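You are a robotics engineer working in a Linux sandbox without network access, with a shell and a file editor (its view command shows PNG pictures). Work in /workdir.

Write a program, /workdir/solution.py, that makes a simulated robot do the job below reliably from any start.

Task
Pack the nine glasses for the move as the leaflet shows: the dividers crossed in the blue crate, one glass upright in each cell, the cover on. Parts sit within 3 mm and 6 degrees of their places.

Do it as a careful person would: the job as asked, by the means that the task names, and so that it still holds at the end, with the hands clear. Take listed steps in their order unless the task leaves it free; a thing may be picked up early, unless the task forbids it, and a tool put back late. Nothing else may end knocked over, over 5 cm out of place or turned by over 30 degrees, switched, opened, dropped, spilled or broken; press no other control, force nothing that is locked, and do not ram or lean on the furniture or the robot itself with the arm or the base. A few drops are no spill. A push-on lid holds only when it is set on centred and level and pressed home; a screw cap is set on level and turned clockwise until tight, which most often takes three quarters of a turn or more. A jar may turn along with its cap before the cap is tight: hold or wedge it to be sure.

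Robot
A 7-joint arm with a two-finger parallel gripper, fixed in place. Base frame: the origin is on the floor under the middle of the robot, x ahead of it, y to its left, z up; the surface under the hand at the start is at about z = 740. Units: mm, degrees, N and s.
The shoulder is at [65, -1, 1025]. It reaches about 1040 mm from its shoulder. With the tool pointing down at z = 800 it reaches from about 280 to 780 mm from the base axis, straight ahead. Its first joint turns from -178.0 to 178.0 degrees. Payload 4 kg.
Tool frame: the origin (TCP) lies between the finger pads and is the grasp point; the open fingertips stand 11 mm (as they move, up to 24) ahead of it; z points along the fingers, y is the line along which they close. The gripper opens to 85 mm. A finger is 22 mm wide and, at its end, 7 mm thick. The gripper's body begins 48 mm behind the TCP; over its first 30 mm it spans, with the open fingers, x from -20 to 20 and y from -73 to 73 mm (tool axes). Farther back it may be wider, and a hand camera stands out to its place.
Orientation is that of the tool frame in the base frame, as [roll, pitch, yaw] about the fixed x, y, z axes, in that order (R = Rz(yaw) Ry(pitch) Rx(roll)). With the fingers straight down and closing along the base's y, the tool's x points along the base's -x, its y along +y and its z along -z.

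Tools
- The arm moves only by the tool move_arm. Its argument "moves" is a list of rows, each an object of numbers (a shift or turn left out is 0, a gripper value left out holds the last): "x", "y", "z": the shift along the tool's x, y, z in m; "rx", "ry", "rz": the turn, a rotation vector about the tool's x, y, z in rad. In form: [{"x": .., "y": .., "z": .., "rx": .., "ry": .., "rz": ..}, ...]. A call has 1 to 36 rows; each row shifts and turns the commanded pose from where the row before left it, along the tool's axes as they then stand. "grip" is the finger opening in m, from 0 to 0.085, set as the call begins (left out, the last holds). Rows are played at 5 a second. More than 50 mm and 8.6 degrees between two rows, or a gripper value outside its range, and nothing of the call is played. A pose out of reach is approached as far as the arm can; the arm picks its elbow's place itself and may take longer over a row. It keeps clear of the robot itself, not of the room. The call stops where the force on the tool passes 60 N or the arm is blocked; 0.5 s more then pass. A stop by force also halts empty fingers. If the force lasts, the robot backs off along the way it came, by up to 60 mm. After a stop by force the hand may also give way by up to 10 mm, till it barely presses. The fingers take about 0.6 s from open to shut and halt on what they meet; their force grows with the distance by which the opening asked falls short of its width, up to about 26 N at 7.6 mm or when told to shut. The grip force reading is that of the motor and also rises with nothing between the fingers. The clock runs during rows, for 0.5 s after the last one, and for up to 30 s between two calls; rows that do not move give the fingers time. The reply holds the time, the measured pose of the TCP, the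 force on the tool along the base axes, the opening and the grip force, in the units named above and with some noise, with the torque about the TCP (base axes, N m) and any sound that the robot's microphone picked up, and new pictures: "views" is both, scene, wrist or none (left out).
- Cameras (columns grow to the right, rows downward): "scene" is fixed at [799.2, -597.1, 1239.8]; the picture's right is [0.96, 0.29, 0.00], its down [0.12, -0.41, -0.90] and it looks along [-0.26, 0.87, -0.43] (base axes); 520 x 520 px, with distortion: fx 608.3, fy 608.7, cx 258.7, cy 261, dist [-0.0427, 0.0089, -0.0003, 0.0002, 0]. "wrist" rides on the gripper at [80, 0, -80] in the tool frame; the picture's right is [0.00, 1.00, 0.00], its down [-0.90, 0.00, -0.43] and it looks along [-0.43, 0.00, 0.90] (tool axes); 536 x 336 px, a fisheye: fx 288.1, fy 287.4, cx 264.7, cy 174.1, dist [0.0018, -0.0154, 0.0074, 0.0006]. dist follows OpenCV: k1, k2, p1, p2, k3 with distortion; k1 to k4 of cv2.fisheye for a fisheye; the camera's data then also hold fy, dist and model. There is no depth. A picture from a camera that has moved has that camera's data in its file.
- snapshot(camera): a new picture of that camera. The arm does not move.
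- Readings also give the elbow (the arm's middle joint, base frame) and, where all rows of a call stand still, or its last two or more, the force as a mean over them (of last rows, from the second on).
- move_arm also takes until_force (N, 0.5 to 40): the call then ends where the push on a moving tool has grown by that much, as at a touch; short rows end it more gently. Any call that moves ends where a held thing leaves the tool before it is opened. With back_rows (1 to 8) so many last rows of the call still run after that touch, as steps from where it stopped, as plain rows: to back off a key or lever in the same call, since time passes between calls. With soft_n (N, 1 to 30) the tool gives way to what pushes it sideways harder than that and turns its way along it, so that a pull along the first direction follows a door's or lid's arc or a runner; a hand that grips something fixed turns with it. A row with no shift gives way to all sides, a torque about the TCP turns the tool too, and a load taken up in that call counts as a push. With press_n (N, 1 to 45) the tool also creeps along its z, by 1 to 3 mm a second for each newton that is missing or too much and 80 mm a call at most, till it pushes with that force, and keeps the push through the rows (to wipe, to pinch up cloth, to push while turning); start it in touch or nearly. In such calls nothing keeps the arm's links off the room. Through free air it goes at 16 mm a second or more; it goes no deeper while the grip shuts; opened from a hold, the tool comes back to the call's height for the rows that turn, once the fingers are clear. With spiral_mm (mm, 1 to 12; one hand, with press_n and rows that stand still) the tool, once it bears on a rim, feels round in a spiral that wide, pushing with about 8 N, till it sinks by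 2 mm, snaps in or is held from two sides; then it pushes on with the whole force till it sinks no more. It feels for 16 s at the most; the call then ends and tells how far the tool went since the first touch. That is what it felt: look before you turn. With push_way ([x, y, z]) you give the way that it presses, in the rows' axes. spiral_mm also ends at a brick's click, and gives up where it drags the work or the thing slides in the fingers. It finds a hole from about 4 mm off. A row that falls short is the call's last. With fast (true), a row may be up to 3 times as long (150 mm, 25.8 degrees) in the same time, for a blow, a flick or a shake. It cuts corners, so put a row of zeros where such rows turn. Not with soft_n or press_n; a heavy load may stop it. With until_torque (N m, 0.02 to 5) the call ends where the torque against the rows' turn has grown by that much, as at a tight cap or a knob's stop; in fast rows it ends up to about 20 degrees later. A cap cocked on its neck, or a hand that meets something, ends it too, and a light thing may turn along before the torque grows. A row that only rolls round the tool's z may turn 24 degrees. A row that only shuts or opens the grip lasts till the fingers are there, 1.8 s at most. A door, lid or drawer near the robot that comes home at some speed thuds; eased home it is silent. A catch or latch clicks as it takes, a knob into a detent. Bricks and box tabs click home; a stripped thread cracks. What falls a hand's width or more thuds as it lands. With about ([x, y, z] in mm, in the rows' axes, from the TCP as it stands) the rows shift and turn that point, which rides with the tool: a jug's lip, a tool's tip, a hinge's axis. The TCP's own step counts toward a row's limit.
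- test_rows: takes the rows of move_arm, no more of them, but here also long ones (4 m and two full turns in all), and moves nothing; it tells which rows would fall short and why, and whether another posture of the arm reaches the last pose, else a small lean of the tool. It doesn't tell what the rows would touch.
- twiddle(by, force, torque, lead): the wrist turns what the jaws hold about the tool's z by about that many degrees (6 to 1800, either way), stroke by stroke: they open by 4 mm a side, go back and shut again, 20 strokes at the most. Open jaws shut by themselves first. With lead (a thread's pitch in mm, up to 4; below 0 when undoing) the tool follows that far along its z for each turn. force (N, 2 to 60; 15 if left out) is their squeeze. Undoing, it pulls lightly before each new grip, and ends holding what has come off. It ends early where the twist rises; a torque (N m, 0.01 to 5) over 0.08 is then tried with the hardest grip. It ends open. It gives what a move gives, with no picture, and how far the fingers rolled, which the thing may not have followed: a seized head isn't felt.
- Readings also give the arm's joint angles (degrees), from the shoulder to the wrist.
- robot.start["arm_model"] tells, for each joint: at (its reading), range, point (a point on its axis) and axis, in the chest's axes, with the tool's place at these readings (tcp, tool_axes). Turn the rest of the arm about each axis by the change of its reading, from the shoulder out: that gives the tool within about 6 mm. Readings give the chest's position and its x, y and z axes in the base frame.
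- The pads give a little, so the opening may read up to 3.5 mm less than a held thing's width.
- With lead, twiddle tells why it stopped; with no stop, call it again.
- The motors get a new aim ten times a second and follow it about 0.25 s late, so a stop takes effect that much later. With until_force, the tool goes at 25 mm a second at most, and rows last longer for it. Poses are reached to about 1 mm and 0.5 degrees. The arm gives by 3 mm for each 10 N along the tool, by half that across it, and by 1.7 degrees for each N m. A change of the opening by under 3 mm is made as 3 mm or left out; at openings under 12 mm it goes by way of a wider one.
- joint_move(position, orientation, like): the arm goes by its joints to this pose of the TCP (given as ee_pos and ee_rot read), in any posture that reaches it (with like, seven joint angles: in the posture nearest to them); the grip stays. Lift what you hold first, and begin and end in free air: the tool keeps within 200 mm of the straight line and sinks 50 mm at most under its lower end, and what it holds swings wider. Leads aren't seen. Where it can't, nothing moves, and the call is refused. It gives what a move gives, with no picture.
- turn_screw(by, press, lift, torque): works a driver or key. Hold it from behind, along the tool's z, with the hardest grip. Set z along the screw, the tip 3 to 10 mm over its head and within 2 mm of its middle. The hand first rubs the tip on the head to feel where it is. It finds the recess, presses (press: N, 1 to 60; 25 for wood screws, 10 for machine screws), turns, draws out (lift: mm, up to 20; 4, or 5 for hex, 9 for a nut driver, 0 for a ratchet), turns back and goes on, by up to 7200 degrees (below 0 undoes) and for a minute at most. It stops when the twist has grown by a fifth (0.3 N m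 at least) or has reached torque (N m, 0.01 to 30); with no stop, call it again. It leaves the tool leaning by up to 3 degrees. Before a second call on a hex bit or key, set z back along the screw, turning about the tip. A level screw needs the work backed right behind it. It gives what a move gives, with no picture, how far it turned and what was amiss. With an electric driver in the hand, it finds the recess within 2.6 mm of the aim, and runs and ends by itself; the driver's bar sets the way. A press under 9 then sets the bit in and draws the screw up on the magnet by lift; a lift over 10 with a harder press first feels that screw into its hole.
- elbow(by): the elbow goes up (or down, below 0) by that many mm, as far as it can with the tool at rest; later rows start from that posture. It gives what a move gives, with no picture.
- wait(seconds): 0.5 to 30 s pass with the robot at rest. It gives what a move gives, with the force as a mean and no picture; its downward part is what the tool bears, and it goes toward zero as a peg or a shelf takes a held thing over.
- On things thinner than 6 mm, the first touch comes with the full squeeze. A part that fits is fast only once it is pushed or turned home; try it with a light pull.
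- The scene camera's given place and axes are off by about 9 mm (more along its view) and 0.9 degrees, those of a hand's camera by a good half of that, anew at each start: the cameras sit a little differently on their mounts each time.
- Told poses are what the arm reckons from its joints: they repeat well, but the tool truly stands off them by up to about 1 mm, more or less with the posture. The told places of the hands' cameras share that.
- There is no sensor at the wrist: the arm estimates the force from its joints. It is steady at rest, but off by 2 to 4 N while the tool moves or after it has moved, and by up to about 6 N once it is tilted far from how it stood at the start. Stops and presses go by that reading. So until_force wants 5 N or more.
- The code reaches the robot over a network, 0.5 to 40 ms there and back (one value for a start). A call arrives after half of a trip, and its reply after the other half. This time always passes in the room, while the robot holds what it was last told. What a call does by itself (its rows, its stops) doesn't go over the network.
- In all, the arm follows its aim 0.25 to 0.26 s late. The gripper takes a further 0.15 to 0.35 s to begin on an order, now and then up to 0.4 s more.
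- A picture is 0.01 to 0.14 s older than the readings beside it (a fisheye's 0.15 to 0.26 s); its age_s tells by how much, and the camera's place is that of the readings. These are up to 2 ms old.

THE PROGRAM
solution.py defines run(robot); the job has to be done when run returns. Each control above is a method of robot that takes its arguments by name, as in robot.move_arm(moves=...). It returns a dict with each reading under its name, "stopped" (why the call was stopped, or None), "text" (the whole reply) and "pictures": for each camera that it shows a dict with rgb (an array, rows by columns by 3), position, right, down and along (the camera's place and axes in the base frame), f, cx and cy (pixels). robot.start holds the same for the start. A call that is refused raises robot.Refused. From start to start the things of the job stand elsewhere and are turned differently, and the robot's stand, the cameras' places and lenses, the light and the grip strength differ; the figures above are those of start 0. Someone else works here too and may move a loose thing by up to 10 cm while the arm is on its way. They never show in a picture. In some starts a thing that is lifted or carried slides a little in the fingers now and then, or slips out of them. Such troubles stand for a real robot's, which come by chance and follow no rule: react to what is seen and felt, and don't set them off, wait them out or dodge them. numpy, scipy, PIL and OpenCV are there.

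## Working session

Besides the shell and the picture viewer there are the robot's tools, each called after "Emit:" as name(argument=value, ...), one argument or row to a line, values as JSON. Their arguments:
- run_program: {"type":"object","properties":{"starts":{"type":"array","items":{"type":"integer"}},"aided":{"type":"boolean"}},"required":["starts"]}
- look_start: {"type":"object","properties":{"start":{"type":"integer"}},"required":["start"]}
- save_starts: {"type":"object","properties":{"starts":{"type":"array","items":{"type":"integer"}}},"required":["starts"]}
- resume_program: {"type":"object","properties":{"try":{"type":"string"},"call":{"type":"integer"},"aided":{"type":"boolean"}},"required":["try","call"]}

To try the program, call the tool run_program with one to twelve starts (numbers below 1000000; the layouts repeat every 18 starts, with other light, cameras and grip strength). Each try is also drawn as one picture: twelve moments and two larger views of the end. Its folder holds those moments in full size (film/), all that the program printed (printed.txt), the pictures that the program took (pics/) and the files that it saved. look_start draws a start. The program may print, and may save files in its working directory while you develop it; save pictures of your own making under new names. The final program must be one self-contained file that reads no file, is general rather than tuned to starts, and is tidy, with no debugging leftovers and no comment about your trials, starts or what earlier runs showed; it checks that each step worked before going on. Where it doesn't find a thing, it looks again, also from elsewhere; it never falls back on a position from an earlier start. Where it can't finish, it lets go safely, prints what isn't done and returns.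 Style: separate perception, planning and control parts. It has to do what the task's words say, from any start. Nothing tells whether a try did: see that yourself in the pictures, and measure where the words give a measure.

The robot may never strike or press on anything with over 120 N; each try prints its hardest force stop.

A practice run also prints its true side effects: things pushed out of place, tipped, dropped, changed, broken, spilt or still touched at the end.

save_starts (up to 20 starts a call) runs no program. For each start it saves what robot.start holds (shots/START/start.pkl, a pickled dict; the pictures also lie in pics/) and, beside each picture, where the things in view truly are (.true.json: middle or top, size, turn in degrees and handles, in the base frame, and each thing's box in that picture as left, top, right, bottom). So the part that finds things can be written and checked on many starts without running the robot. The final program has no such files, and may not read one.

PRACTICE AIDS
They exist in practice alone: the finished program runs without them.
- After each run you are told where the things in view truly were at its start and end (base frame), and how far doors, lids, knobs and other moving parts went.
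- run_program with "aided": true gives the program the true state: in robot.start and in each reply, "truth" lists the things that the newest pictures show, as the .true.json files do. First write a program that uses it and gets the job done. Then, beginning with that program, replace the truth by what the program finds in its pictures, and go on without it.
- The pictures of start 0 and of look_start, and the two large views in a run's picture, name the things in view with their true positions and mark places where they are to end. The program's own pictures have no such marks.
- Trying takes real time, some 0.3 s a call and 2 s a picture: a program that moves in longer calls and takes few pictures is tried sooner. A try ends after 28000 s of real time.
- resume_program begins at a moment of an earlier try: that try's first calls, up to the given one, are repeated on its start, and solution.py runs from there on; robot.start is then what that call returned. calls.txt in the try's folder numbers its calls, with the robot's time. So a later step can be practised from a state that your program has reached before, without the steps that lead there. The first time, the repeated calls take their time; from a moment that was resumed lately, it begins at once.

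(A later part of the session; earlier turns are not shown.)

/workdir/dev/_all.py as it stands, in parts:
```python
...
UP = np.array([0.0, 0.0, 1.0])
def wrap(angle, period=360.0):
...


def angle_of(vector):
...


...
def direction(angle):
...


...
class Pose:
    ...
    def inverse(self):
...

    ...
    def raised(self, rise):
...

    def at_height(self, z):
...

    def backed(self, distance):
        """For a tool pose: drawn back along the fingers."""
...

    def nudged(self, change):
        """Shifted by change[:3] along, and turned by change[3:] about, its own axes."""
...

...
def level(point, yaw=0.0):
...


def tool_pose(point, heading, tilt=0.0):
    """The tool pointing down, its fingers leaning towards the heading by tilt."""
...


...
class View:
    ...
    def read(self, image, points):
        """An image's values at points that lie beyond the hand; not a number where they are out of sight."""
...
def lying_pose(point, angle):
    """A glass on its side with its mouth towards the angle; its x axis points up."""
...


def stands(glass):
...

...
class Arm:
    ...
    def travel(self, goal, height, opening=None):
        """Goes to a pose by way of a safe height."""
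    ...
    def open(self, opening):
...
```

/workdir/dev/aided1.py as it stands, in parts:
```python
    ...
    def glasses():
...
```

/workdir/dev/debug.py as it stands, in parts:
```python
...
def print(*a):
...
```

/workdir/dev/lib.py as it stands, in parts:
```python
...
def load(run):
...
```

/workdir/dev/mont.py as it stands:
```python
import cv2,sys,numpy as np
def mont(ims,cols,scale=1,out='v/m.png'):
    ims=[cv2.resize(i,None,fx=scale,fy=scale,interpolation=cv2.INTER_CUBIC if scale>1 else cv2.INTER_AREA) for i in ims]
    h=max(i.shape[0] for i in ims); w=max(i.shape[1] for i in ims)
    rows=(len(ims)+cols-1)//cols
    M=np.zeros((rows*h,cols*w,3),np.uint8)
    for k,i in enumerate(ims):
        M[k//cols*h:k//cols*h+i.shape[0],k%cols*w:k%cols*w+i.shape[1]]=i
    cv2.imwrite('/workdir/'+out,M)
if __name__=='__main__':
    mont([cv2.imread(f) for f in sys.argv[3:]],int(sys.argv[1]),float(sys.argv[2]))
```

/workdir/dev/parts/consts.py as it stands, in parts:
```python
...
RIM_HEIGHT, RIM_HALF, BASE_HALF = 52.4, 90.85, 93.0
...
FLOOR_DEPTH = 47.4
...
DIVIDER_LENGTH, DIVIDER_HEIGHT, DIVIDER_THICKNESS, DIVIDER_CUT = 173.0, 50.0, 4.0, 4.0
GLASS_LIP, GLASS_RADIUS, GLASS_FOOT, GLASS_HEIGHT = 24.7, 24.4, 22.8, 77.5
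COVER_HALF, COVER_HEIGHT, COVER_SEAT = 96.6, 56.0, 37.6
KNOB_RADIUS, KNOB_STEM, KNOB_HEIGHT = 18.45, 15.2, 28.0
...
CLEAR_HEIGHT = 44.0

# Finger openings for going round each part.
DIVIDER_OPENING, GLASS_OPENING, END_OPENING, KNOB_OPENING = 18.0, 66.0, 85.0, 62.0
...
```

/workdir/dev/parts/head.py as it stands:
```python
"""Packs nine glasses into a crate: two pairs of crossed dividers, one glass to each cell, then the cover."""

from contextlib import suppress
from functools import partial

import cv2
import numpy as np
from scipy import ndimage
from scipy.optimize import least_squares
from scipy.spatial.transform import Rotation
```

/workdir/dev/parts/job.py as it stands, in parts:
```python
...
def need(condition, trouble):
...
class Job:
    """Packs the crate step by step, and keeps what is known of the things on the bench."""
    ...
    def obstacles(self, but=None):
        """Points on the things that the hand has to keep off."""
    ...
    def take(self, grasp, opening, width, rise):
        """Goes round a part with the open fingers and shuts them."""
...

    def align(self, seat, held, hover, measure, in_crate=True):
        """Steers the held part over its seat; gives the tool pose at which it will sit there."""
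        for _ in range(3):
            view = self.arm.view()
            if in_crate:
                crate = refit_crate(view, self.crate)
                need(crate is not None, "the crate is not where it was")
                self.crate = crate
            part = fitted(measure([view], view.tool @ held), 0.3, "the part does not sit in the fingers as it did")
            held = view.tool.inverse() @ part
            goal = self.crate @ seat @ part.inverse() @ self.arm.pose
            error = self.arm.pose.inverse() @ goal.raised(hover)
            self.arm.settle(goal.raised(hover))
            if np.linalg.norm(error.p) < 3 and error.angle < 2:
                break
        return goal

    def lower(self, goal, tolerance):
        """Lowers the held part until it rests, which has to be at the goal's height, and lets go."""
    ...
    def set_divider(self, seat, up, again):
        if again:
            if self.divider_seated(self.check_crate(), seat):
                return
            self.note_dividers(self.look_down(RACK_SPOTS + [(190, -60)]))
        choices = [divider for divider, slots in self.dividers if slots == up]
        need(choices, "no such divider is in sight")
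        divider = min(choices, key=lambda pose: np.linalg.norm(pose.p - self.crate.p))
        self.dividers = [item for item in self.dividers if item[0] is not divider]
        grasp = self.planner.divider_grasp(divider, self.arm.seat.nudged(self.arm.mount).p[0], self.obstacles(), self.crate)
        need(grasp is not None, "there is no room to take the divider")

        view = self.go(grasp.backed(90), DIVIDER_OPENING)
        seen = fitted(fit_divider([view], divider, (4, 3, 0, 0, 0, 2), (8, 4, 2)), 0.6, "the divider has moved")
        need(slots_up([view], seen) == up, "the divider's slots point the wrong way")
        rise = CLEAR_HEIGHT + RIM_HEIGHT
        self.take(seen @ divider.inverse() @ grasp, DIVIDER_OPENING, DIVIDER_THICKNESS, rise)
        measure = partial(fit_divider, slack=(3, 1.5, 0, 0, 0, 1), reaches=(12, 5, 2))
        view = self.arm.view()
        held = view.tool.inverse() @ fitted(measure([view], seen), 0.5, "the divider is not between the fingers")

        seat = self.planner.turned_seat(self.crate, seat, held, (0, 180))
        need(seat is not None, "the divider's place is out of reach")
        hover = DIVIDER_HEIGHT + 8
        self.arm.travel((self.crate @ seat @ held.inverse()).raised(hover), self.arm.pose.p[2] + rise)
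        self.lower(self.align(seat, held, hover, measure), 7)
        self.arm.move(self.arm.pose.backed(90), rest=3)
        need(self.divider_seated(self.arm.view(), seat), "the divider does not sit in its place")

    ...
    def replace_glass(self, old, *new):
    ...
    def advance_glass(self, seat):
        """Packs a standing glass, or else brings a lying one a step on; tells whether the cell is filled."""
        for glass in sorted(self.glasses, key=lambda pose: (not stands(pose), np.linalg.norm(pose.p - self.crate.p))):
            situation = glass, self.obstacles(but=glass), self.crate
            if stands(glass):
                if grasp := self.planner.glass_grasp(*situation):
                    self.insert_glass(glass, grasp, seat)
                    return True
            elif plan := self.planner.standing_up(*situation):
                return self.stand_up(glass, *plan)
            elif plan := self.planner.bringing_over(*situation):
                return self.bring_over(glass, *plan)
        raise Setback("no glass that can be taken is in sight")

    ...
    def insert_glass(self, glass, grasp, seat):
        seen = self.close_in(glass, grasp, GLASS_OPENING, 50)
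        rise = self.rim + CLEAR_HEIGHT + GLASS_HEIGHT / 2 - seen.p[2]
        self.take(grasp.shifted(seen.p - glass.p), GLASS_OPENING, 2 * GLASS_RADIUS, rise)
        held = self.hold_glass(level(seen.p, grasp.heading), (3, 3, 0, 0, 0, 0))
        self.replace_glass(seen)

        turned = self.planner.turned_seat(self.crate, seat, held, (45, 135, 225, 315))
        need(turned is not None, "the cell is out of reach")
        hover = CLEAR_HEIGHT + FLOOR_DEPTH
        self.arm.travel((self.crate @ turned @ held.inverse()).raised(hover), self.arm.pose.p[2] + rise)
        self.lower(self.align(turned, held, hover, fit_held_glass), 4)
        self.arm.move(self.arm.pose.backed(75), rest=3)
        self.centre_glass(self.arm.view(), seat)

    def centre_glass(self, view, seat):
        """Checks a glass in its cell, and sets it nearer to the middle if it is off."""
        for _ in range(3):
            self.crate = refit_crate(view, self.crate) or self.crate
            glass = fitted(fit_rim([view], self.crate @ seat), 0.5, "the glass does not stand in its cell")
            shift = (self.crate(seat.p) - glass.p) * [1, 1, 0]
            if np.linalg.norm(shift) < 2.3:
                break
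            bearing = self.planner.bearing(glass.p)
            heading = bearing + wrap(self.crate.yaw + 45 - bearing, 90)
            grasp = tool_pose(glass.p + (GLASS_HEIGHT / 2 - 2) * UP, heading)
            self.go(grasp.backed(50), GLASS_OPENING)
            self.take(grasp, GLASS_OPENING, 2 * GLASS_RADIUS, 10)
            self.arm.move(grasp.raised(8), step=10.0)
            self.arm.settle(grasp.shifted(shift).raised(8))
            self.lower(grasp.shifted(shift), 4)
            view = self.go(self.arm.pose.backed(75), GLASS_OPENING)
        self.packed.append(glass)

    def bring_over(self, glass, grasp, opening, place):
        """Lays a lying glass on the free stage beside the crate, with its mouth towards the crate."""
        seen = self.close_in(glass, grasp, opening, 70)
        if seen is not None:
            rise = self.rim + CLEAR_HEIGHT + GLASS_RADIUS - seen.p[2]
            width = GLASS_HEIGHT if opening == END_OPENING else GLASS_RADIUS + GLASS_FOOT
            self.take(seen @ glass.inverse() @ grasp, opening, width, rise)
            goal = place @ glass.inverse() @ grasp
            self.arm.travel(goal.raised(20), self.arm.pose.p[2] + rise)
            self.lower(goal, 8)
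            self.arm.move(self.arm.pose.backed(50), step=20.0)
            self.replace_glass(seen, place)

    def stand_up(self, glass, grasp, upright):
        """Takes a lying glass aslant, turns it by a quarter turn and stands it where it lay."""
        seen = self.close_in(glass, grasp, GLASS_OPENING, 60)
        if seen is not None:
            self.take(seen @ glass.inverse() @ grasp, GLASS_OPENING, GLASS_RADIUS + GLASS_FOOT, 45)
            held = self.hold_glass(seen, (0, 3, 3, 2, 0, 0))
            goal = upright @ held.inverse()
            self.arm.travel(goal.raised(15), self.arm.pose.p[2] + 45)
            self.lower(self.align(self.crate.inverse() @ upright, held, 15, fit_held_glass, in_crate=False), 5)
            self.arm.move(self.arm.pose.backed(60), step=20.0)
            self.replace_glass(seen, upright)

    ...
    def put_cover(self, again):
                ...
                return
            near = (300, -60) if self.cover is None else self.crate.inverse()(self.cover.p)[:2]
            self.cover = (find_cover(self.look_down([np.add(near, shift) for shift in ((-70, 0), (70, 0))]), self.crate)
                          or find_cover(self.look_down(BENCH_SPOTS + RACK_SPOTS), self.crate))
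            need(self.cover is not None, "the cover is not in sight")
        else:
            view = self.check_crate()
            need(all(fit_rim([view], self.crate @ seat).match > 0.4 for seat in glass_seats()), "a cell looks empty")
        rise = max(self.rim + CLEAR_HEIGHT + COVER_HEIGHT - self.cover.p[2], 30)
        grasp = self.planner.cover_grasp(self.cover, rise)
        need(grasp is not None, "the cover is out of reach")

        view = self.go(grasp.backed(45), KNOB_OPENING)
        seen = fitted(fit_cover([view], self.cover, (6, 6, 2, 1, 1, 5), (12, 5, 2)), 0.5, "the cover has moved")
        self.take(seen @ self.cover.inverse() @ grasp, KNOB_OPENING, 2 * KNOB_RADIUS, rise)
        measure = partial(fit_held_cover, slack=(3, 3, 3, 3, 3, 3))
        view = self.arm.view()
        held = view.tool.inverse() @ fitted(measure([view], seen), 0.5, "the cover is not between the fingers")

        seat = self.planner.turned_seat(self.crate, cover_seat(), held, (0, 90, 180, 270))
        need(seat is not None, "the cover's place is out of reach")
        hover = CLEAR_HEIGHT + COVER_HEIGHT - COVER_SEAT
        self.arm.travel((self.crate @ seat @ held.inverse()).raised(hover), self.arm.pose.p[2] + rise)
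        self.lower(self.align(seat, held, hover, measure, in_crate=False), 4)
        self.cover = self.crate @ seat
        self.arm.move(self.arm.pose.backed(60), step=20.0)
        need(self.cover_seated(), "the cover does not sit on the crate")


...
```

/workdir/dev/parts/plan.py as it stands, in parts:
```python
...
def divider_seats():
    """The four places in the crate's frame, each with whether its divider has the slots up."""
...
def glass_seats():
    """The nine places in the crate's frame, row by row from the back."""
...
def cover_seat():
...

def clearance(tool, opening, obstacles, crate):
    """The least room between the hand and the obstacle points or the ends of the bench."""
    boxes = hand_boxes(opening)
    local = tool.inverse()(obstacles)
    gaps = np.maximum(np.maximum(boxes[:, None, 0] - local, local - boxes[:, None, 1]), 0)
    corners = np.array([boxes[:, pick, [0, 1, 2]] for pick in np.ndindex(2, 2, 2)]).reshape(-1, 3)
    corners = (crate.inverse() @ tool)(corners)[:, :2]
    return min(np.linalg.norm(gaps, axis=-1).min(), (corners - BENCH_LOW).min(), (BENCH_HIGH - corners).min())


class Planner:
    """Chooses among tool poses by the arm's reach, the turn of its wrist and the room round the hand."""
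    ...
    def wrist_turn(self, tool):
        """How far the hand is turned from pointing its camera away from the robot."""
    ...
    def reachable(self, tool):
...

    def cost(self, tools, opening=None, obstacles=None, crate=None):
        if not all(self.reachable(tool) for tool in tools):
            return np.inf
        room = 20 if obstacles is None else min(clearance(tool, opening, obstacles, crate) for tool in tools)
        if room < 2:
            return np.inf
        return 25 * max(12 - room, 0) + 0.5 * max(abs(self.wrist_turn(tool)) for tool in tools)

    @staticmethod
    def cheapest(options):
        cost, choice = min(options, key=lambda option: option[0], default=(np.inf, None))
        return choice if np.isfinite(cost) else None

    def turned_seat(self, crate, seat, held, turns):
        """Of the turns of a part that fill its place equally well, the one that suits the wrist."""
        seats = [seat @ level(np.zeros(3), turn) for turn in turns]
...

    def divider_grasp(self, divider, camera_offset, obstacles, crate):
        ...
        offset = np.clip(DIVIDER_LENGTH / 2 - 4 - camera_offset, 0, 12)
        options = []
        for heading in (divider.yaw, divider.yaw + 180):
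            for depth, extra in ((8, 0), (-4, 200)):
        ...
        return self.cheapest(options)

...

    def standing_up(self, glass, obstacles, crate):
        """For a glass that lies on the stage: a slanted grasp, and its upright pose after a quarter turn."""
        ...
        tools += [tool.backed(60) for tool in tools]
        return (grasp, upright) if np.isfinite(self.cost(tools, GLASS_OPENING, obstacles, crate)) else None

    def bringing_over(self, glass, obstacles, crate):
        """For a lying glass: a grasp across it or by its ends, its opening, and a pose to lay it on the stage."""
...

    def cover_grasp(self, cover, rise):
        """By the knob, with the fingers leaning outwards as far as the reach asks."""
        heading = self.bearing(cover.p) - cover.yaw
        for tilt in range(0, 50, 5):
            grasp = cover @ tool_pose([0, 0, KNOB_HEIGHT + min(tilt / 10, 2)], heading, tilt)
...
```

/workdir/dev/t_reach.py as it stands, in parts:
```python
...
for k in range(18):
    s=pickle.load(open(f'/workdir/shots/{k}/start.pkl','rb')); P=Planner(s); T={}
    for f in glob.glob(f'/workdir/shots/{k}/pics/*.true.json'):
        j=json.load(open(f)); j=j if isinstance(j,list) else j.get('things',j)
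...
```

```bash
cd /workdir/dev/parts; cat crate.py dividers.py glasses.py cover.py; cat ../build.py ../lib.py
```

```text
# --------------------------------------------------------------------------------------
# Perception: the crate, which also serves to calibrate the hand's camera
# --------------------------------------------------------------------------------------

def patches(mask, least):
    """The pixels of each connected patch of a mask, the largest first."""
    count, labels, stats, _ = cv2.connectedComponentsWithStats(mask.astype(np.uint8))
    order = [k for k in 1 + np.argsort(-stats[1:, cv2.CC_STAT_AREA]) if stats[k, cv2.CC_STAT_AREA] >= least]
    return [np.argwhere(labels == k)[:, ::-1] for k in order]


def spot_crate(view, rim):
    """Roughly where the largest blue thing in a view stands."""
    blue = patches(view.share("blue") > 0.4, 400)
    return view.on_level(blue[0], rim - 20).mean(axis=0) + 20 * UP if blue else None


def find_crate(view, rim):
    """The middle of the crate's rim and its turn, in a view from above."""
    for pixels in patches(view.share("blue") > 0.3, 2000)[:2]:
        middle, sides, angle = cv2.minAreaRect(view.on_level(pixels, rim - 10)[:, :2].astype(np.float32))
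        if 160 < min(sides) and max(sides) < 240:
            fit = Fit([view], [(CRATE, "blue")], level([*middle, rim], angle), (20, 20, 15, 0, 0, 10), (14, 8, 4, 2))
            if fit.match > 0.5:
                return fit.pose
    return None


def calibrate(views, crate):
    """The camera's true seat on the hand and the crate's pose, from views of it all round."""
    slack = np.array([6, 6, 6, 0.6, 0.6, 0.6, 30, 30, 5, 10])

    def place(values):
        values = values * slack
        for view in views:
            view.camera = view.told.nudged(values[:6])
        return values[:6], crate @ level(values[6:9], values[9])

    def errors(values):
        pose = place(values)[1]
        misses = np.concatenate([edge.misses(pose) for edge in edges]) / scale
        return np.r_[np.sign(misses) * np.sqrt(np.log1p(misses ** 2)) * scale, values]

    values = np.zeros(len(slack))
    for reach in (22, 12, 6, 3, 2):
        pose = place(values)[1]
        edges = [Edges(view, CRATE, "blue", pose, reach) for view in views]
        scale = max(0.5, reach / 4)
        values = least_squares(errors, values, max_nfev=15, x_scale="jac").x
    mount, pose = place(values)
    matches = [np.sum(np.abs(edge.misses(pose)) < 1.0) / max(edge.expected, 20) for edge in edges]
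    return mount, pose, np.array(matches)


def refit_crate(view, crate):
    """The crate, which has a little play in its stops, as it stands in a new view."""
    fit = Fit([view], [(CRATE, "blue")], crate, (1.5, 1.5, 0, 0, 0, 0.5), (5, 2))
    return fit.pose if fit.match > 0.3 else None
# --------------------------------------------------------------------------------------
# Perception: the dividers
# --------------------------------------------------------------------------------------

def find_dividers(views, crate):
    """The dividers that stand on edge beside the crate, square to it."""
    top = crate.p[2] - RIM_HEIGHT + DIVIDER_HEIGHT
    found = []
    for yaw in (crate.yaw, crate.yaw + 90):
        points = grid(level(crate.p, yaw).at_height(top), 400, 400, 1.0)
        brown = agreed([view.read(view.brown, points) for view in views])
        strip, end = cv2.blur(brown, (int(DIVIDER_LENGTH), 3)), cv2.blur(brown, (20, 3))
        beside = np.maximum(np.roll(strip, 6, axis=0), np.roll(strip, -6, axis=0))
        beyond = np.maximum(np.roll(end, 100, axis=1), np.roll(end, -100, axis=1))
        score = strip - np.maximum(beside, beyond)
        while score.max() > 12:
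            row, column = np.unravel_index(score.argmax(), score.shape)
            found.append((score.max(), level(points[row, column], yaw).raised(-DIVIDER_HEIGHT / 2)))
            score[max(row - 12, 0):row + 13, max(column - 150, 0):column + 151] = 0
    best = max((score for score, _ in found), default=0)
    return [pose for score, pose in found if score > 0.45 * best]


def slots_up(views, divider):
    """Whether the top edge of a divider is notched at the places of its slots."""
    along = np.arange(-75.0, 75.1, 0.5)
    points = divider.raised(DIVIDER_HEIGHT / 2)(np.outer(along, [1, 0, 0]))
    edge = agreed([view.read(view.brown, points) for view in views], least=1)
    dips = [edge[np.abs(along - slot) < 6].min() for slot in (-CELL_PITCH / 2, CELL_PITCH / 2)]
    return bool(np.mean(dips) < 0.65 * np.median(edge))


def fit_divider(views, guess, slack, reaches):
    return Fit(views, [(DIVIDER, "brown")], guess, slack, reaches)
# --------------------------------------------------------------------------------------
# Perception: the glasses
# --------------------------------------------------------------------------------------

def lying_pose(point, angle):
    """A glass on its side with its mouth towards the angle; its x axis points up."""
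    taper = np.degrees((GLASS_RADIUS - GLASS_FOOT) / GLASS_HEIGHT)
    axes = np.column_stack([UP, np.cross(direction(angle), UP), direction(angle)])
    return Pose(axes @ turn_by([0, taper, 0]), point)


def stands(glass):
    return abs(glass.R[2, 2]) > 0.7


def fit_glass(views, guess, board, slack, reaches):
    """Fits a glass that rests on the board or on the table; its taper tells which way a lying one points."""
    if stands(guess):
        guesses, rise, free = [guess], GLASS_HEIGHT / 2, (slack, slack, 0, 0, 0, 0)
    else:
        guesses = [lying_pose(guess.p, angle_of(guess.R[:, 2]) + turn) for turn in (0, 180)]
        rise, free = (GLASS_RADIUS + GLASS_FOOT) / 2, (0, slack, slack, slack, 0, 0)
    fits = [Fit(views, [(GLASS, "green")], pose.at_height(floor + rise), free, reaches)
            for pose in guesses for floor in (board, board - BOARD_THICKNESS)]
    return max(fits, key=lambda fit: fit.match)


def find_glasses(views, crate):
    """The glasses outside the crate, standing or lying, from the space that is green in all views."""
    board, step = crate.p[2] - RIM_HEIGHT, 3.0
    points = grid(crate.at_height(board), 690, 300, step)
    outside = np.abs(crate.inverse()(points)[..., :2]).max(axis=-1) > RIM_HALF
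    masks = [ndimage.binary_fill_holes(view.share("green") > 0.075).astype(np.float32) for view in views]
    low, middle, high = (outside * agreed([view.read(mask, points + rise * UP) for view, mask in zip(views, masks)])
                         for rise in (18, 40, 62))
    x, y = np.meshgrid(*[np.arange(-15, 16) * step] * 2)
    shapes = [(np.minimum(low, np.minimum(middle, high)), np.hypot(x, y) < 23, None)]
    for angle in range(0, 180, 10):
        c, s, _ = direction(angle)
        shapes.append((low, (np.abs(x * c + y * s) < 39) & (np.abs(y * c - x * s) < 24), crate.yaw + angle))
    scores = np.array([cv2.filter2D(image, -1, shape / shape.sum()) for image, shape, _ in shapes])
    scores[0] += 0.2 * (scores[0] > 0.7)
    found = []
    for _ in range(30):
        kind, row, column = np.unravel_index(scores.argmax(), scores.shape)
        if scores[kind, row, column] < 0.7:
            break
        point, angle = points[row, column], shapes[kind][2]
        fit = fit_glass(views, level(point) if angle is None else lying_pose(point, angle), board, 8, (6, 3, 2))
        if fit.match > 0.5 and all(np.linalg.norm(fit.pose.p - other.p) > 42 for other in found):
            found.append(fit.pose)
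            scores[:, np.linalg.norm((points - fit.pose.p)[..., :2], axis=-1) < 42] = 0
        near = np.linalg.norm(points - point, axis=-1) < 12
        scores[slice(1) if angle is None else slice(1, None), near] = 0
    return found


def fit_rim(views, guess):
    """Fits the rim of a glass that stands in a cell."""
    return Fit(views, [(GLASS_RIM, "green")], guess, (3, 3, 0, 0, 0, 0), (8, 4, 2))


def stray_glass(view, glasses, around):
    """Whether there is green near a point that none of the known glasses accounts for."""
    known = np.zeros(view.size[::-1], np.uint8)
    for glass in glasses:
        outline = np.clip(view.project(glass(GLASS.corners * 1.2)), -2000, 2000)
        cv2.fillConvexPoly(known, cv2.convexHull(outline.astype(np.int32)), 1)
    pixels = np.argwhere((view.share("green") > 0.11) & (known == 0))[:, ::-1]
    return np.sum(np.linalg.norm(view.on_level(pixels, around[2]) - around, axis=1) < 100) > 300


def fit_held_glass(views, guess):
    """Fits a glass that may have slid between the pads, which close along its y axis."""
    return Fit(views, [(GLASS, "green"), (GLASS_RIM, "green")], guess, (3, 0, 3, 0, 4, 0), (12, 5, 2))
# --------------------------------------------------------------------------------------
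# Perception: the cover
# --------------------------------------------------------------------------------------

def fit_cover(views, guess, slack, reaches):
    return Fit(views, [(COVER, "light"), (KNOB, "blue")], guess, slack, reaches)


def find_cover(views, crate):
    """The middle of the cover's top face and its turn, starting from its blue knob."""
    board, step = crate.p[2] - RIM_HEIGHT, 3.0
    masks = [(view.share("blue") > 0.25).astype(np.float32) for view in views]
    radius = np.hypot(*np.meshgrid(*[np.arange(-15, 16) * step] * 2))
    knob, around = radius < KNOB_RADIUS - 2, (radius > KNOB_RADIUS + 12) & (radius < 45)
    spots = []
    for rise in (0, 17, 34, 51):
        points = grid(crate.at_height(board + COVER_HEIGHT + KNOB_HEIGHT - 4 + rise), 690, 400, step)
        blue = agreed([view.read(mask, points) for view, mask in zip(views, masks)])
        score = cv2.filter2D(blue, -1, knob / knob.sum() - 2 * around / around.sum())
        spots.append((score.max(), points.reshape(-1, 3)[score.argmax()] + (4 - KNOB_HEIGHT) * UP))
    for score, point in sorted(spots, key=lambda spot: -spot[0]):
        if score > 0.5:
            near = sorted(views, key=lambda view: np.linalg.norm(view.project(point) - view.centre))[:2]
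            fit = max((fit_cover(near, level(point, yaw), (8, 8, 8, 3, 3, 8), (10, 5, 2)) for yaw in range(0, 90, 10)),
                      key=lambda fit: fit.match)
            if fit.match > 0.5:
                return fit.pose
    return None


def fit_held_cover(views, guess, slack):
    return Fit(views, [(COVER, "light")], guess, slack, (14, 6, 2))
import sys
ORDER='head consts geom shapes camera crate dividers glasses cover plan control job'.split()
parts=[open(f'/workdir/dev/parts/{p}.py').read().strip('\n')+'\n' for p in ORDER]
src=parts[0]+'\n'+'\n\n'.join(parts[1:])
if 'final' not in sys.argv:
    src+=open('/workdir/dev/debug.py').read()
    for extra in sys.argv[1:]: src+='\n'+open(extra).read()
open('/workdir/solution.py','w').write(src); compile(src,'solution.py','exec'); print(len(src.splitlines()),'lines')
import sys,pickle,glob,os
sys.path.insert(0,'/workdir/dev')
from mont import mont
ORDER=[p for p in 'head consts geom shapes camera crate dividers glasses cover plan control job'.split() if os.path.exists(f'/workdir/dev/parts/{p}.py')]
SRC='\n\n'.join(open(f'/workdir/dev/parts/{p}.py').read().strip('\n')+'\n' for p in ORDER)
exec(compile(SRC,'/workdir/dev/_all.py','exec')); open('/workdir/dev/_all.py','w').write(SRC)
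np.set_printoptions(precision=2,suppress=True,linewidth=170)
def load(run):
    L=pickle.load(open(f'/workdir/runs/{run}/log.pkl','rb'))
    for l in L:
        if l['pic']['rgb'].ndim<3: l['pic']['rgb']=cv2.imdecode(l['pic']['rgb'],1)
    return L
def mk(l,mount=None):
    v=View(l['pic'],Pose(*l['seat']) if 'seat' in l else Pose(l['R'],l['p']).inverse()@told_pose(l['pic']),l['opening'],l.get('mount',np.zeros(6)) if mount is None else mount); v.rgb=l['pic']['rgb']; v.l=l; return v
def draw(v,items=(),fit=None,S=2,crop=None):
    im=cv2.resize(np.ascontiguousarray(v.rgb[...,::-1]),None,fx=S,fy=S,interpolation=cv2.INTER_CUBIC)
    P=lambda q:(int(round((q[0]+.5)*S-.5)),int(round((q[1]+.5)*S-.5)))
    for solid,pose in items:
        pts=pose(solid.outline(pose.inverse()(v.camera.p))[0])
        for q,h in zip(v.project(pts),v.hidden(pts)):
            if np.abs(q).max()<2000: cv2.circle(im,P(q),1 if S>1 else 0,(255,0,255) if h else (0,255,255),-1)
    if fit is not None:
        for e in fit:
            if e.view is v:
                for q in e.pixels: cv2.circle(im,P(q),1 if S>1 else 0,(0,0,255),-1)
    if crop: im=im[crop[1]*S:crop[3]*S,crop[0]*S:crop[2]*S]
    return im
RUNS=['005_start2','006_start3','006_start8','006_start11','006_start12']
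```

View /workdir/start0/pics/000_scene.png

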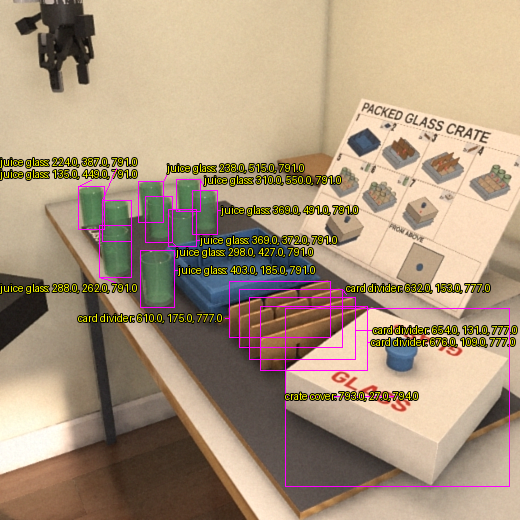

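```bash
cd /workdir/dev && python - <<'E'
import re
p='parts/plan.py'; s=open(p).read()
a=s.index('    def cost(self'); b=s.index('    @staticmethod')
s=s[:a]+'''    def cost(self, tools, rise, opening=None, obstacles=None, crate=None):
        """How ill these poses suit the arm, if it also has to rise from them; infinite if they will not do."""
        if not all(self.reachable(tool) and self.reachable(tool.raised(rise)) for tool in tools):
            return np.inf
        room = 20 if obstacles is None else min(clearance(tool, opening, obstacles, crate) for tool in tools)
        if room < 2:
            return np.inf
        return 25 * max(12 - room, 0) + 0.5 * max(abs(self.wrist_turn(tool)) for tool in tools)

'''+s[b:]
a=s.index('    def turned_seat('); b=s.index('    def standing_up(')
s=s[:a]+'''    def turned_seat(self, crate, seat, held, turns, hover):
        """Of the turns of a part that fill its place equally well, the one that suits the wrist."""
        seats = [seat @ level(np.zeros(3), turn) for turn in turns]
        return self.cheapest((self.cost([crate @ seat @ held.inverse()], hover), seat) for seat in seats)

    def divider_grasp(self, divider, obstacles, crate):
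        """By the top edge between the slots, as far towards one end as fits, so that the camera sees that end."""
        options = []
        for heading, tilt, depth in product((divider.yaw, divider.yaw + 180), TILTS, (8, -4)):
            offset = 12 - tilt / 3
            grasp = tool_pose(divider.p + offset * direction(heading), heading, tilt).raised(DIVIDER_HEIGHT / 2 - depth)
            cost = self.cost([grasp], DIVIDER_RISE, DIVIDER_OPENING, obstacles, crate)
            options.append((cost + 8 * tilt + 200 * (depth < 0), grasp))
        return self.cheapest(options)

    def glass_grasp(self, glass, seat, obstacles, crate):
        """From above, just under the rim, with the fingers where the neighbours leave most room."""
        options = []
        for tilt in TILTS:
            grip = tool_pose([0, 0, GLASS_HEIGHT / 2 - 12 + tilt / 9], 0, tilt).backed(10)
            if self.turned_seat(crate, seat, grip.inverse(), DIAGONALS, GLASS_HOVER + 10) is not None:
                for turn in np.arange(0, 360, 7.5):
                    grasp = level(glass.p, crate.yaw + turn) @ grip
                    rise = lift(glass, GLASS_HEIGHT / 2, crate)
                    options.append((self.cost([grasp], rise, GLASS_OPENING, obstacles, crate) + 8 * tilt, grasp))
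        return self.cheapest(options)

'''+s[b:]
s=s.replace("np.isfinite(self.cost(tools, GLASS_OPENING, obstacles, crate))","np.isfinite(self.cost(tools, 20, GLASS_OPENING, obstacles, crate))")
a=s.index('        options = []\n        for turn in (0, 90, 180, 270):'); b=s.index('    def cover_grasp(')
s=s[:a]+'''        options, rise = [], lift(glass, GLASS_RADIUS, crate)
        for turn, tilt in product((0, 90, 180, 270), TILTS):
            opening = END_OPENING if turn % 180 else GLASS_OPENING - 4
            grasp = tool_pose(glass.p, angle_of(glass.R[:, 2]) + turn, tilt).backed(10)
            if np.isfinite(self.cost([grasp], rise, opening, obstacles, crate)):
                for place, extra in places:
                    cost = self.cost([grasp, place @ glass.inverse() @ grasp], rise, opening, obstacles, crate)
                    options.append((cost + extra + 8 * tilt + 150 * bool(turn % 180), (grasp, opening, place)))
        return self.cheapest(options)

'''+s[b:]
s=s.replace('''def clearance(tool''','''def lift(part, below, crate):
    """How far a part has to rise for its underside, so far below its origin, to clear everything."""
    return max(crate.p[2] + CLEAR_HEIGHT + below - part.p[2], 30)


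def clearance(tool''')
s=s.replace('''    def cover_grasp(self, cover, rise):
        """By the knob, with the fingers leaning outwards as far as the reach asks."""
        heading = self.bearing(cover.p) - cover.yaw
''','''    def cover_grasp(self, cover, crate):
        """By the knob, with the fingers leaning outwards as far as the reach asks."""
        heading, rise = self.bearing(cover.p) - cover.yaw, lift(cover, COVER_HEIGHT, crate)
''')
open(p,'w').write(s)

p='parts/head.py'; s=open(p).read(); s=s.replace("from functools import partial\n","from functools import partial\nfrom itertools import product\n"); open(p,'w').write(s)
p='parts/consts.py'; s=open(p).read()
s=s.replace('''# Finger openings''','''# How far the parts are lifted, and how far over their seats they are lined up.
DIVIDER_RISE, DIVIDER_HOVER = CLEAR_HEIGHT + RIM_HEIGHT, DIVIDER_HEIGHT + 8
GLASS_HOVER = CLEAR_HEIGHT + FLOOR_DEPTH
COVER_HOVER = CLEAR_HEIGHT + COVER_HEIGHT - COVER_SEAT

# The leans of the fingers that a grasp may have, and the turns at which they fit between packed glasses.
TILTS, DIAGONALS = (0, 6, 12, 18), (45, 135, 225, 315)

# Finger openings''')
open(p,'w').write(s)

p='parts/job.py'; s=open(p).read()
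def rep(a,b):
    global s
    assert s.count(a)==1,(a,s.count(a)); s=s.replace(a,b)
rep("divider_grasp(divider, self.arm.seat.nudged(self.arm.mount).p[0], self.obstacles(), self.crate)","divider_grasp(divider, self.obstacles(), self.crate)")
rep("""        rise = CLEAR_HEIGHT + RIM_HEIGHT
        self.take(seen @ divider.inverse() @ grasp, DIVIDER_OPENING, DIVIDER_THICKNESS, rise)""","""        self.take(seen @ divider.inverse() @ grasp, DIVIDER_OPENING, DIVIDER_THICKNESS, DIVIDER_RISE)""")
rep("""held, (0, 180))
        need(seat is not None, "the divider's place is out of reach")
        hover = DIVIDER_HEIGHT + 8
        self.arm.travel((self.crate @ seat @ held.inverse()).raised(hover), self.arm.pose.p[2] + rise)
        self.lower(self.align(seat, held, hover, measure), 7)""","""held, (0, 180), DIVIDER_RISE)
        need(seat is not None, "the divider's place is out of reach")
        self.carry((self.crate @ seat @ held.inverse()).raised(DIVIDER_HOVER))
        self.lower(self.align(seat, held, DIVIDER_HOVER, measure), 7)""")
rep("""    def align(self""","""    def carry(self, goal):
        self.arm.travel(goal, self.arm.pose.p[2] + self.origin[2])

    def align(self""")
rep("""            situation = glass, self.obstacles(but=glass), self.crate
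            if stands(glass):
                if grasp := self.planner.glass_grasp(*situation):""","""            around = self.obstacles(but=glass), self.crate
            if stands(glass):
                if grasp := self.planner.glass_grasp(glass, seat, *around):""")
rep("standing_up(*situation)","standing_up(glass, *around)")
rep("bringing_over(*situation)","bringing_over(glass, *around)")
rep("        rise = self.rim + CLEAR_HEIGHT + GLASS_HEIGHT / 2 - seen.p[2]\n","        rise = lift(seen, GLASS_HEIGHT / 2, self.crate)\n")
rep("""held, (45, 135, 225, 315))
        need(turned is not None, "the cell is out of reach")
        hover = CLEAR_HEIGHT + FLOOR_DEPTH
        self.arm.travel((self.crate @ turned @ held.inverse()).raised(hover), self.arm.pose.p[2] + rise)
        self.lower(self.align(turned, held, hover, fit_held_glass), 4)""","""held, DIAGONALS, GLASS_HOVER)
        need(turned is not None, "the cell is out of reach")
        self.carry((self.crate @ turned @ held.inverse()).raised(GLASS_HOVER))
        self.lower(self.align(turned, held, GLASS_HOVER, fit_held_glass), 4)""")
rep("""            if np.linalg.norm(shift) < 2.3:
                break
            bearing = self.planner.bearing(glass.p)
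            heading = bearing + wrap(self.crate.yaw + 45 - bearing, 90)
            grasp = tool_pose(glass.p + (GLASS_HEIGHT / 2 - 2) * UP, heading)
""","""            if np.linalg.norm(shift) < 2.3:
                break
            grasp = self.planner.glass_grasp(glass, seat, self.obstacles(), self.crate)
            need(grasp is not None, "there is no room to take the glass again")
""")
rep("            rise = self.rim + CLEAR_HEIGHT + GLASS_RADIUS - seen.p[2]\n","            rise = lift(seen, GLASS_RADIUS, self.crate)\n")
rep("self.arm.travel(goal.raised(20), self.arm.pose.p[2] + rise)","self.carry(goal.raised(20))")
rep("""            goal = upright @ held.inverse()
            self.arm.travel(goal.raised(15), self.arm.pose.p[2] + 45)""","""            self.carry((upright @ held.inverse()).raised(15))""")
rep("""        rise = max(self.rim + CLEAR_HEIGHT + COVER_HEIGHT - self.cover.p[2], 30)
        grasp = self.planner.cover_grasp(self.cover, rise)""","""        grasp = self.planner.cover_grasp(self.cover, self.crate)""")
rep("""        self.take(seen @ self.cover.inverse() @ grasp, KNOB_OPENING, 2 * KNOB_RADIUS, rise)""","""        rise = lift(seen, COVER_HEIGHT, self.crate)
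        self.take(seen @ self.cover.inverse() @ grasp, KNOB_OPENING, 2 * KNOB_RADIUS, rise)""")
rep("""held, (0, 90, 180, 270))
        need(seat is not None, "the cover's place is out of reach")
        hover = CLEAR_HEIGHT + COVER_HEIGHT - COVER_SEAT
        self.arm.travel((self.crate @ seat @ held.inverse()).raised(hover), self.arm.pose.p[2] + rise)
        self.lower(self.align(seat, held, hover, measure, in_crate=False), 4)""","""held, (0, 90, 180, 270), COVER_HOVER)
        need(seat is not None, "the cover's place is out of reach")
        self.carry((self.crate @ seat @ held.inverse()).raised(COVER_HOVER))
        self.lower(self.align(seat, held, COVER_HOVER, measure, in_crate=False), 4)""")
open(p,'w').write(s)
E
cat > t_plan.py <<'E'
from lib import *
import json,time
tl=lambda g:int(round(np.degrees(np.arccos(min(1,-g.R[2,2])))))
for k in range(18):
    s=pickle.load(open(f'/workdir/shots/{k}/start.pkl','rb')); P=Planner(s); T={}
    for f in glob.glob(f'/workdir/shots/{k}/pics/*.true.json'):
        j=json.load(open(f)); j=j if isinstance(j,list) else j.get('things',j)
        for t in j: T[(t['name'],tuple(t['centre']))]=t
    T=list(T.values()); ds=sorted([t['centre'] for t in T if 'divider' in t['name']]); C=level(np.array(ds[0])-143*direction(-45),-45).at_height(804.4)
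    class R: start=s
    J=Job(R); J.crate=C; cv=[t for t in T if 'cover' in t['name']][0]; J.cover=level(cv['centre'],cv['yaw']).raised(14)
    J.glasses=[level(t['centre']) if t['tilt']<45 else lying_pose(t['centre'],132) for t in T if 'juice' in t['name']]
    g=P.cover_grasp(J.cover,C); seat=P.turned_seat(C,cover_seat(),g.inverse()@J.cover,(0,90,180,270),COVER_HOVER)
    dv=[]
    for d,(st,_) in zip(ds,divider_seats()):
        D=level(d,45); gr=P.divider_grasp(D,J.obstacles(),C)
        dv.append(None if gr is None else (tl(gr),int(gr.p[2]),P.turned_seat(C,st,gr.inverse()@D,(0,180),DIVIDER_RISE) is not None))
    out=[f'{k} C {C.p[:2].round()} n {len(J.glasses)} covertilt {tl(g)} {seat is not None} div',dv,'\n    ']
    seats=glass_seats(); rooms=[]; t0=time.time()
    while J.glasses:
        for gl in sorted(J.glasses,key=lambda p:(not stands(p),np.linalg.norm(p.p-C.p))):
            sit=J.obstacles(but=gl),C
            if stands(gl):
                g=P.glass_grasp(gl,seats[0],*sit)
                if g: rooms.append(f'{int(clearance(g,66,*sit))}/{tl(g)}'); J.replace_glass(gl); J.packed.append(C@seats.pop(0)); break
            elif pl:=P.standing_up(gl,*sit): rooms.append('S'); J.replace_glass(gl,pl[1]); break
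            elif pl:=P.bringing_over(gl,*sit):
                rooms.append(f'B{pl[1]:.0f}/{tl(pl[0])} turn {P.wrist_turn(pl[0]):.0f} to {C.inverse()(pl[2].p)[:2].round()} {angle_of(pl[2].R[:,2]):.0f}'); J.replace_glass(gl,pl[2]); break
        else: rooms.append('STUCK'); break
    print(*out,*rooms,' t',round(time.time()-t0,1))
E
python t_plan.py
```

```text
0 C [509. 276.] n 9 covertilt 20 True div [(0, 794, True), (0, 794, True), (0, 794, True), (0, 794, True)] 
     28/0 20/0 57/0 15/0 31/0 33/0 25/0 61/0 94/0  t 9.1
1 C [615. 240.] n 9 covertilt 30 True div [(6, 794, True), (6, 794, True), (12, 794, True), (18, 806, True)] 
     15/0 13/0 36/6 61/0 66/0 44/0 41/0 71/6 B62/0 turn -124 to [-260.    0.] -45 S 114/0  t 11.2
2 C [509. 205.] n 9 covertilt 5 True div [(0, 794, True), (0, 794, True), (0, 794, True), (0, 794, True)] 
     16/0 14/0 56/0 22/0 25/0 75/0 B85/0 turn 147 to [-260.    0.] -45 S 114/0 B62/0 turn -120 to [-260.    0.] -45 S 114/0 B62/0 turn -131 to [-260.    0.] -45 S 114/0  t 16.6
3 C [545. 170.] n 9 covertilt 25 True div [(0, 794, True), (0, 794, True), (0, 794, True), (0, 794, True)] 
     20/0 21/0 16/0 28/0 16/0 13/0 28/0 60/0 151/0  t 8.9
4 C [438. 276.] n 9 covertilt 10 True div [(0, 794, True), (0, 794, True), (0, 794, True), (0, 794, True)] 
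     13/0 16/0 27/0 31/0 16/0 61/0 48/0 94/0 B62/6 turn 52 to [-260.    0.] -45 S 113/0  t 11.4
5 C [403. 311.] n 9 covertilt 0 True div [(0, 794, True), (0, 794, True), (0, 794, True), (0, 794, True)] 
     21/0 15/0 53/0 41/0 16/0 40/0 27/0 52/0 126/0  t 6.9
6 C [509. 276.] n 9 covertilt 15 True div [(0, 794, True), (0, 794, True), (0, 794, True), (0, 794, True)] 
     24/0 15/0 15/0 15/0 25/0 25/0 66/0 99/0 B62/0 turn -126 to [-260.    0.] -45 S 112/0  t 8.0
7 C [474. 311.] n 9 covertilt 10 True div [(0, 794, True), (0, 794, True), (0, 794, True), (0, 794, True)] 
     37/0 14/0 26/0 33/0 72/0 17/0 80/6 65/0 B62/0 turn -134 to [-260.    0.] -45 S 113/0  t 6.4
8 C [509. 205.] n 8 covertilt 15 True div [(0, 794, True), (0, 794, True), (0, 794, True), (0, 794, True)] 
     21/0 43/0 15/0 46/0 62/0 61/0 60/0 93/0  t 6.3
9 C [545. 170.] n 9 covertilt 25 True div [(0, 794, True), (0, 794, True), (0, 794, True), (0, 794, True)] 
     28/0 42/0 37/0 27/0 16/0 43/0 113/0 89/0 B62/0 turn -129 to [-260.    0.] -45 S 114/0  t 9.5
10 C [509. 205.] n 9 covertilt 15 True div [(0, 794, True), (0, 794, True), (0, 794, True), (0, 794, True)] 
     16/0 16/0 23/0 40/0 15/0 28/0 41/0 39/0 134/0  t 7.7
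11 C [580. 276.] n 9 covertilt 25 True div [(0, 794, True), (0, 794, True), (6, 794, True), (12, 794, True)] 
     45/0 22/0 17/6 13/0 27/0 24/0 72/0 74/0 B62/0 turn -127 to [-260.    0.] -45 S 114/0  t 9.1
12 C [545. 170.] n 9 covertilt 35 True div [(0, 794, True), (0, 794, True), (0, 794, True), (0, 794, True)] 
     18/0 47/0 14/0 16/0 16/0 28/0 92/0 78/0 B62/0 turn -126 to [-260.    0.] -45 S 114/0  t 9.5
13 C [509. 346.] n 9 covertilt 15 True div [(0, 794, True), (0, 794, True), (0, 794, True), (0, 794, True)] 
     35/0 15/0 15/0 35/0 57/0 30/0 27/0 93/12 89/0  t 6.8
14 C [615. 240.] n 9 covertilt 30 True div [(6, 794, True), (6, 794, True), (12, 794, True), (18, 794, True)] 
     28/0 30/0 22/6 16/0 40/0 14/0 36/0 76/0 B62/0 turn -122 to [-260.    0.] -45 S 114/0  t 9.5
15 C [474. 240.] n 9 covertilt 10 True div [(0, 794, True), (0, 794, True), (0, 794, True), (0, 794, True)] 
     15/0 36/0 21/0 15/0 15/0 42/0 40/0 106/0 129/0  t 5.5
16 C [474. 240.] n 8 covertilt 20 True div [(0, 794, True), (0, 794, True), (0, 794, True), (0, 794, True)] 
     15/0 43/0 47/0 25/0 31/0 39/0 36/0 95/0  t 4.6
17 C [403. 311.] n 9 covertilt 0 True div [(0, 794, True), (0, 794, True), (0, 794, True), (0, 794, True)] 
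     48/0 15/0 24/0 35/0 62/0 35/0 59/0 30/0 86/0  t 6.2
```

```bash
cd /workdir/dev && python build.py
```

```text
1279 lines
```

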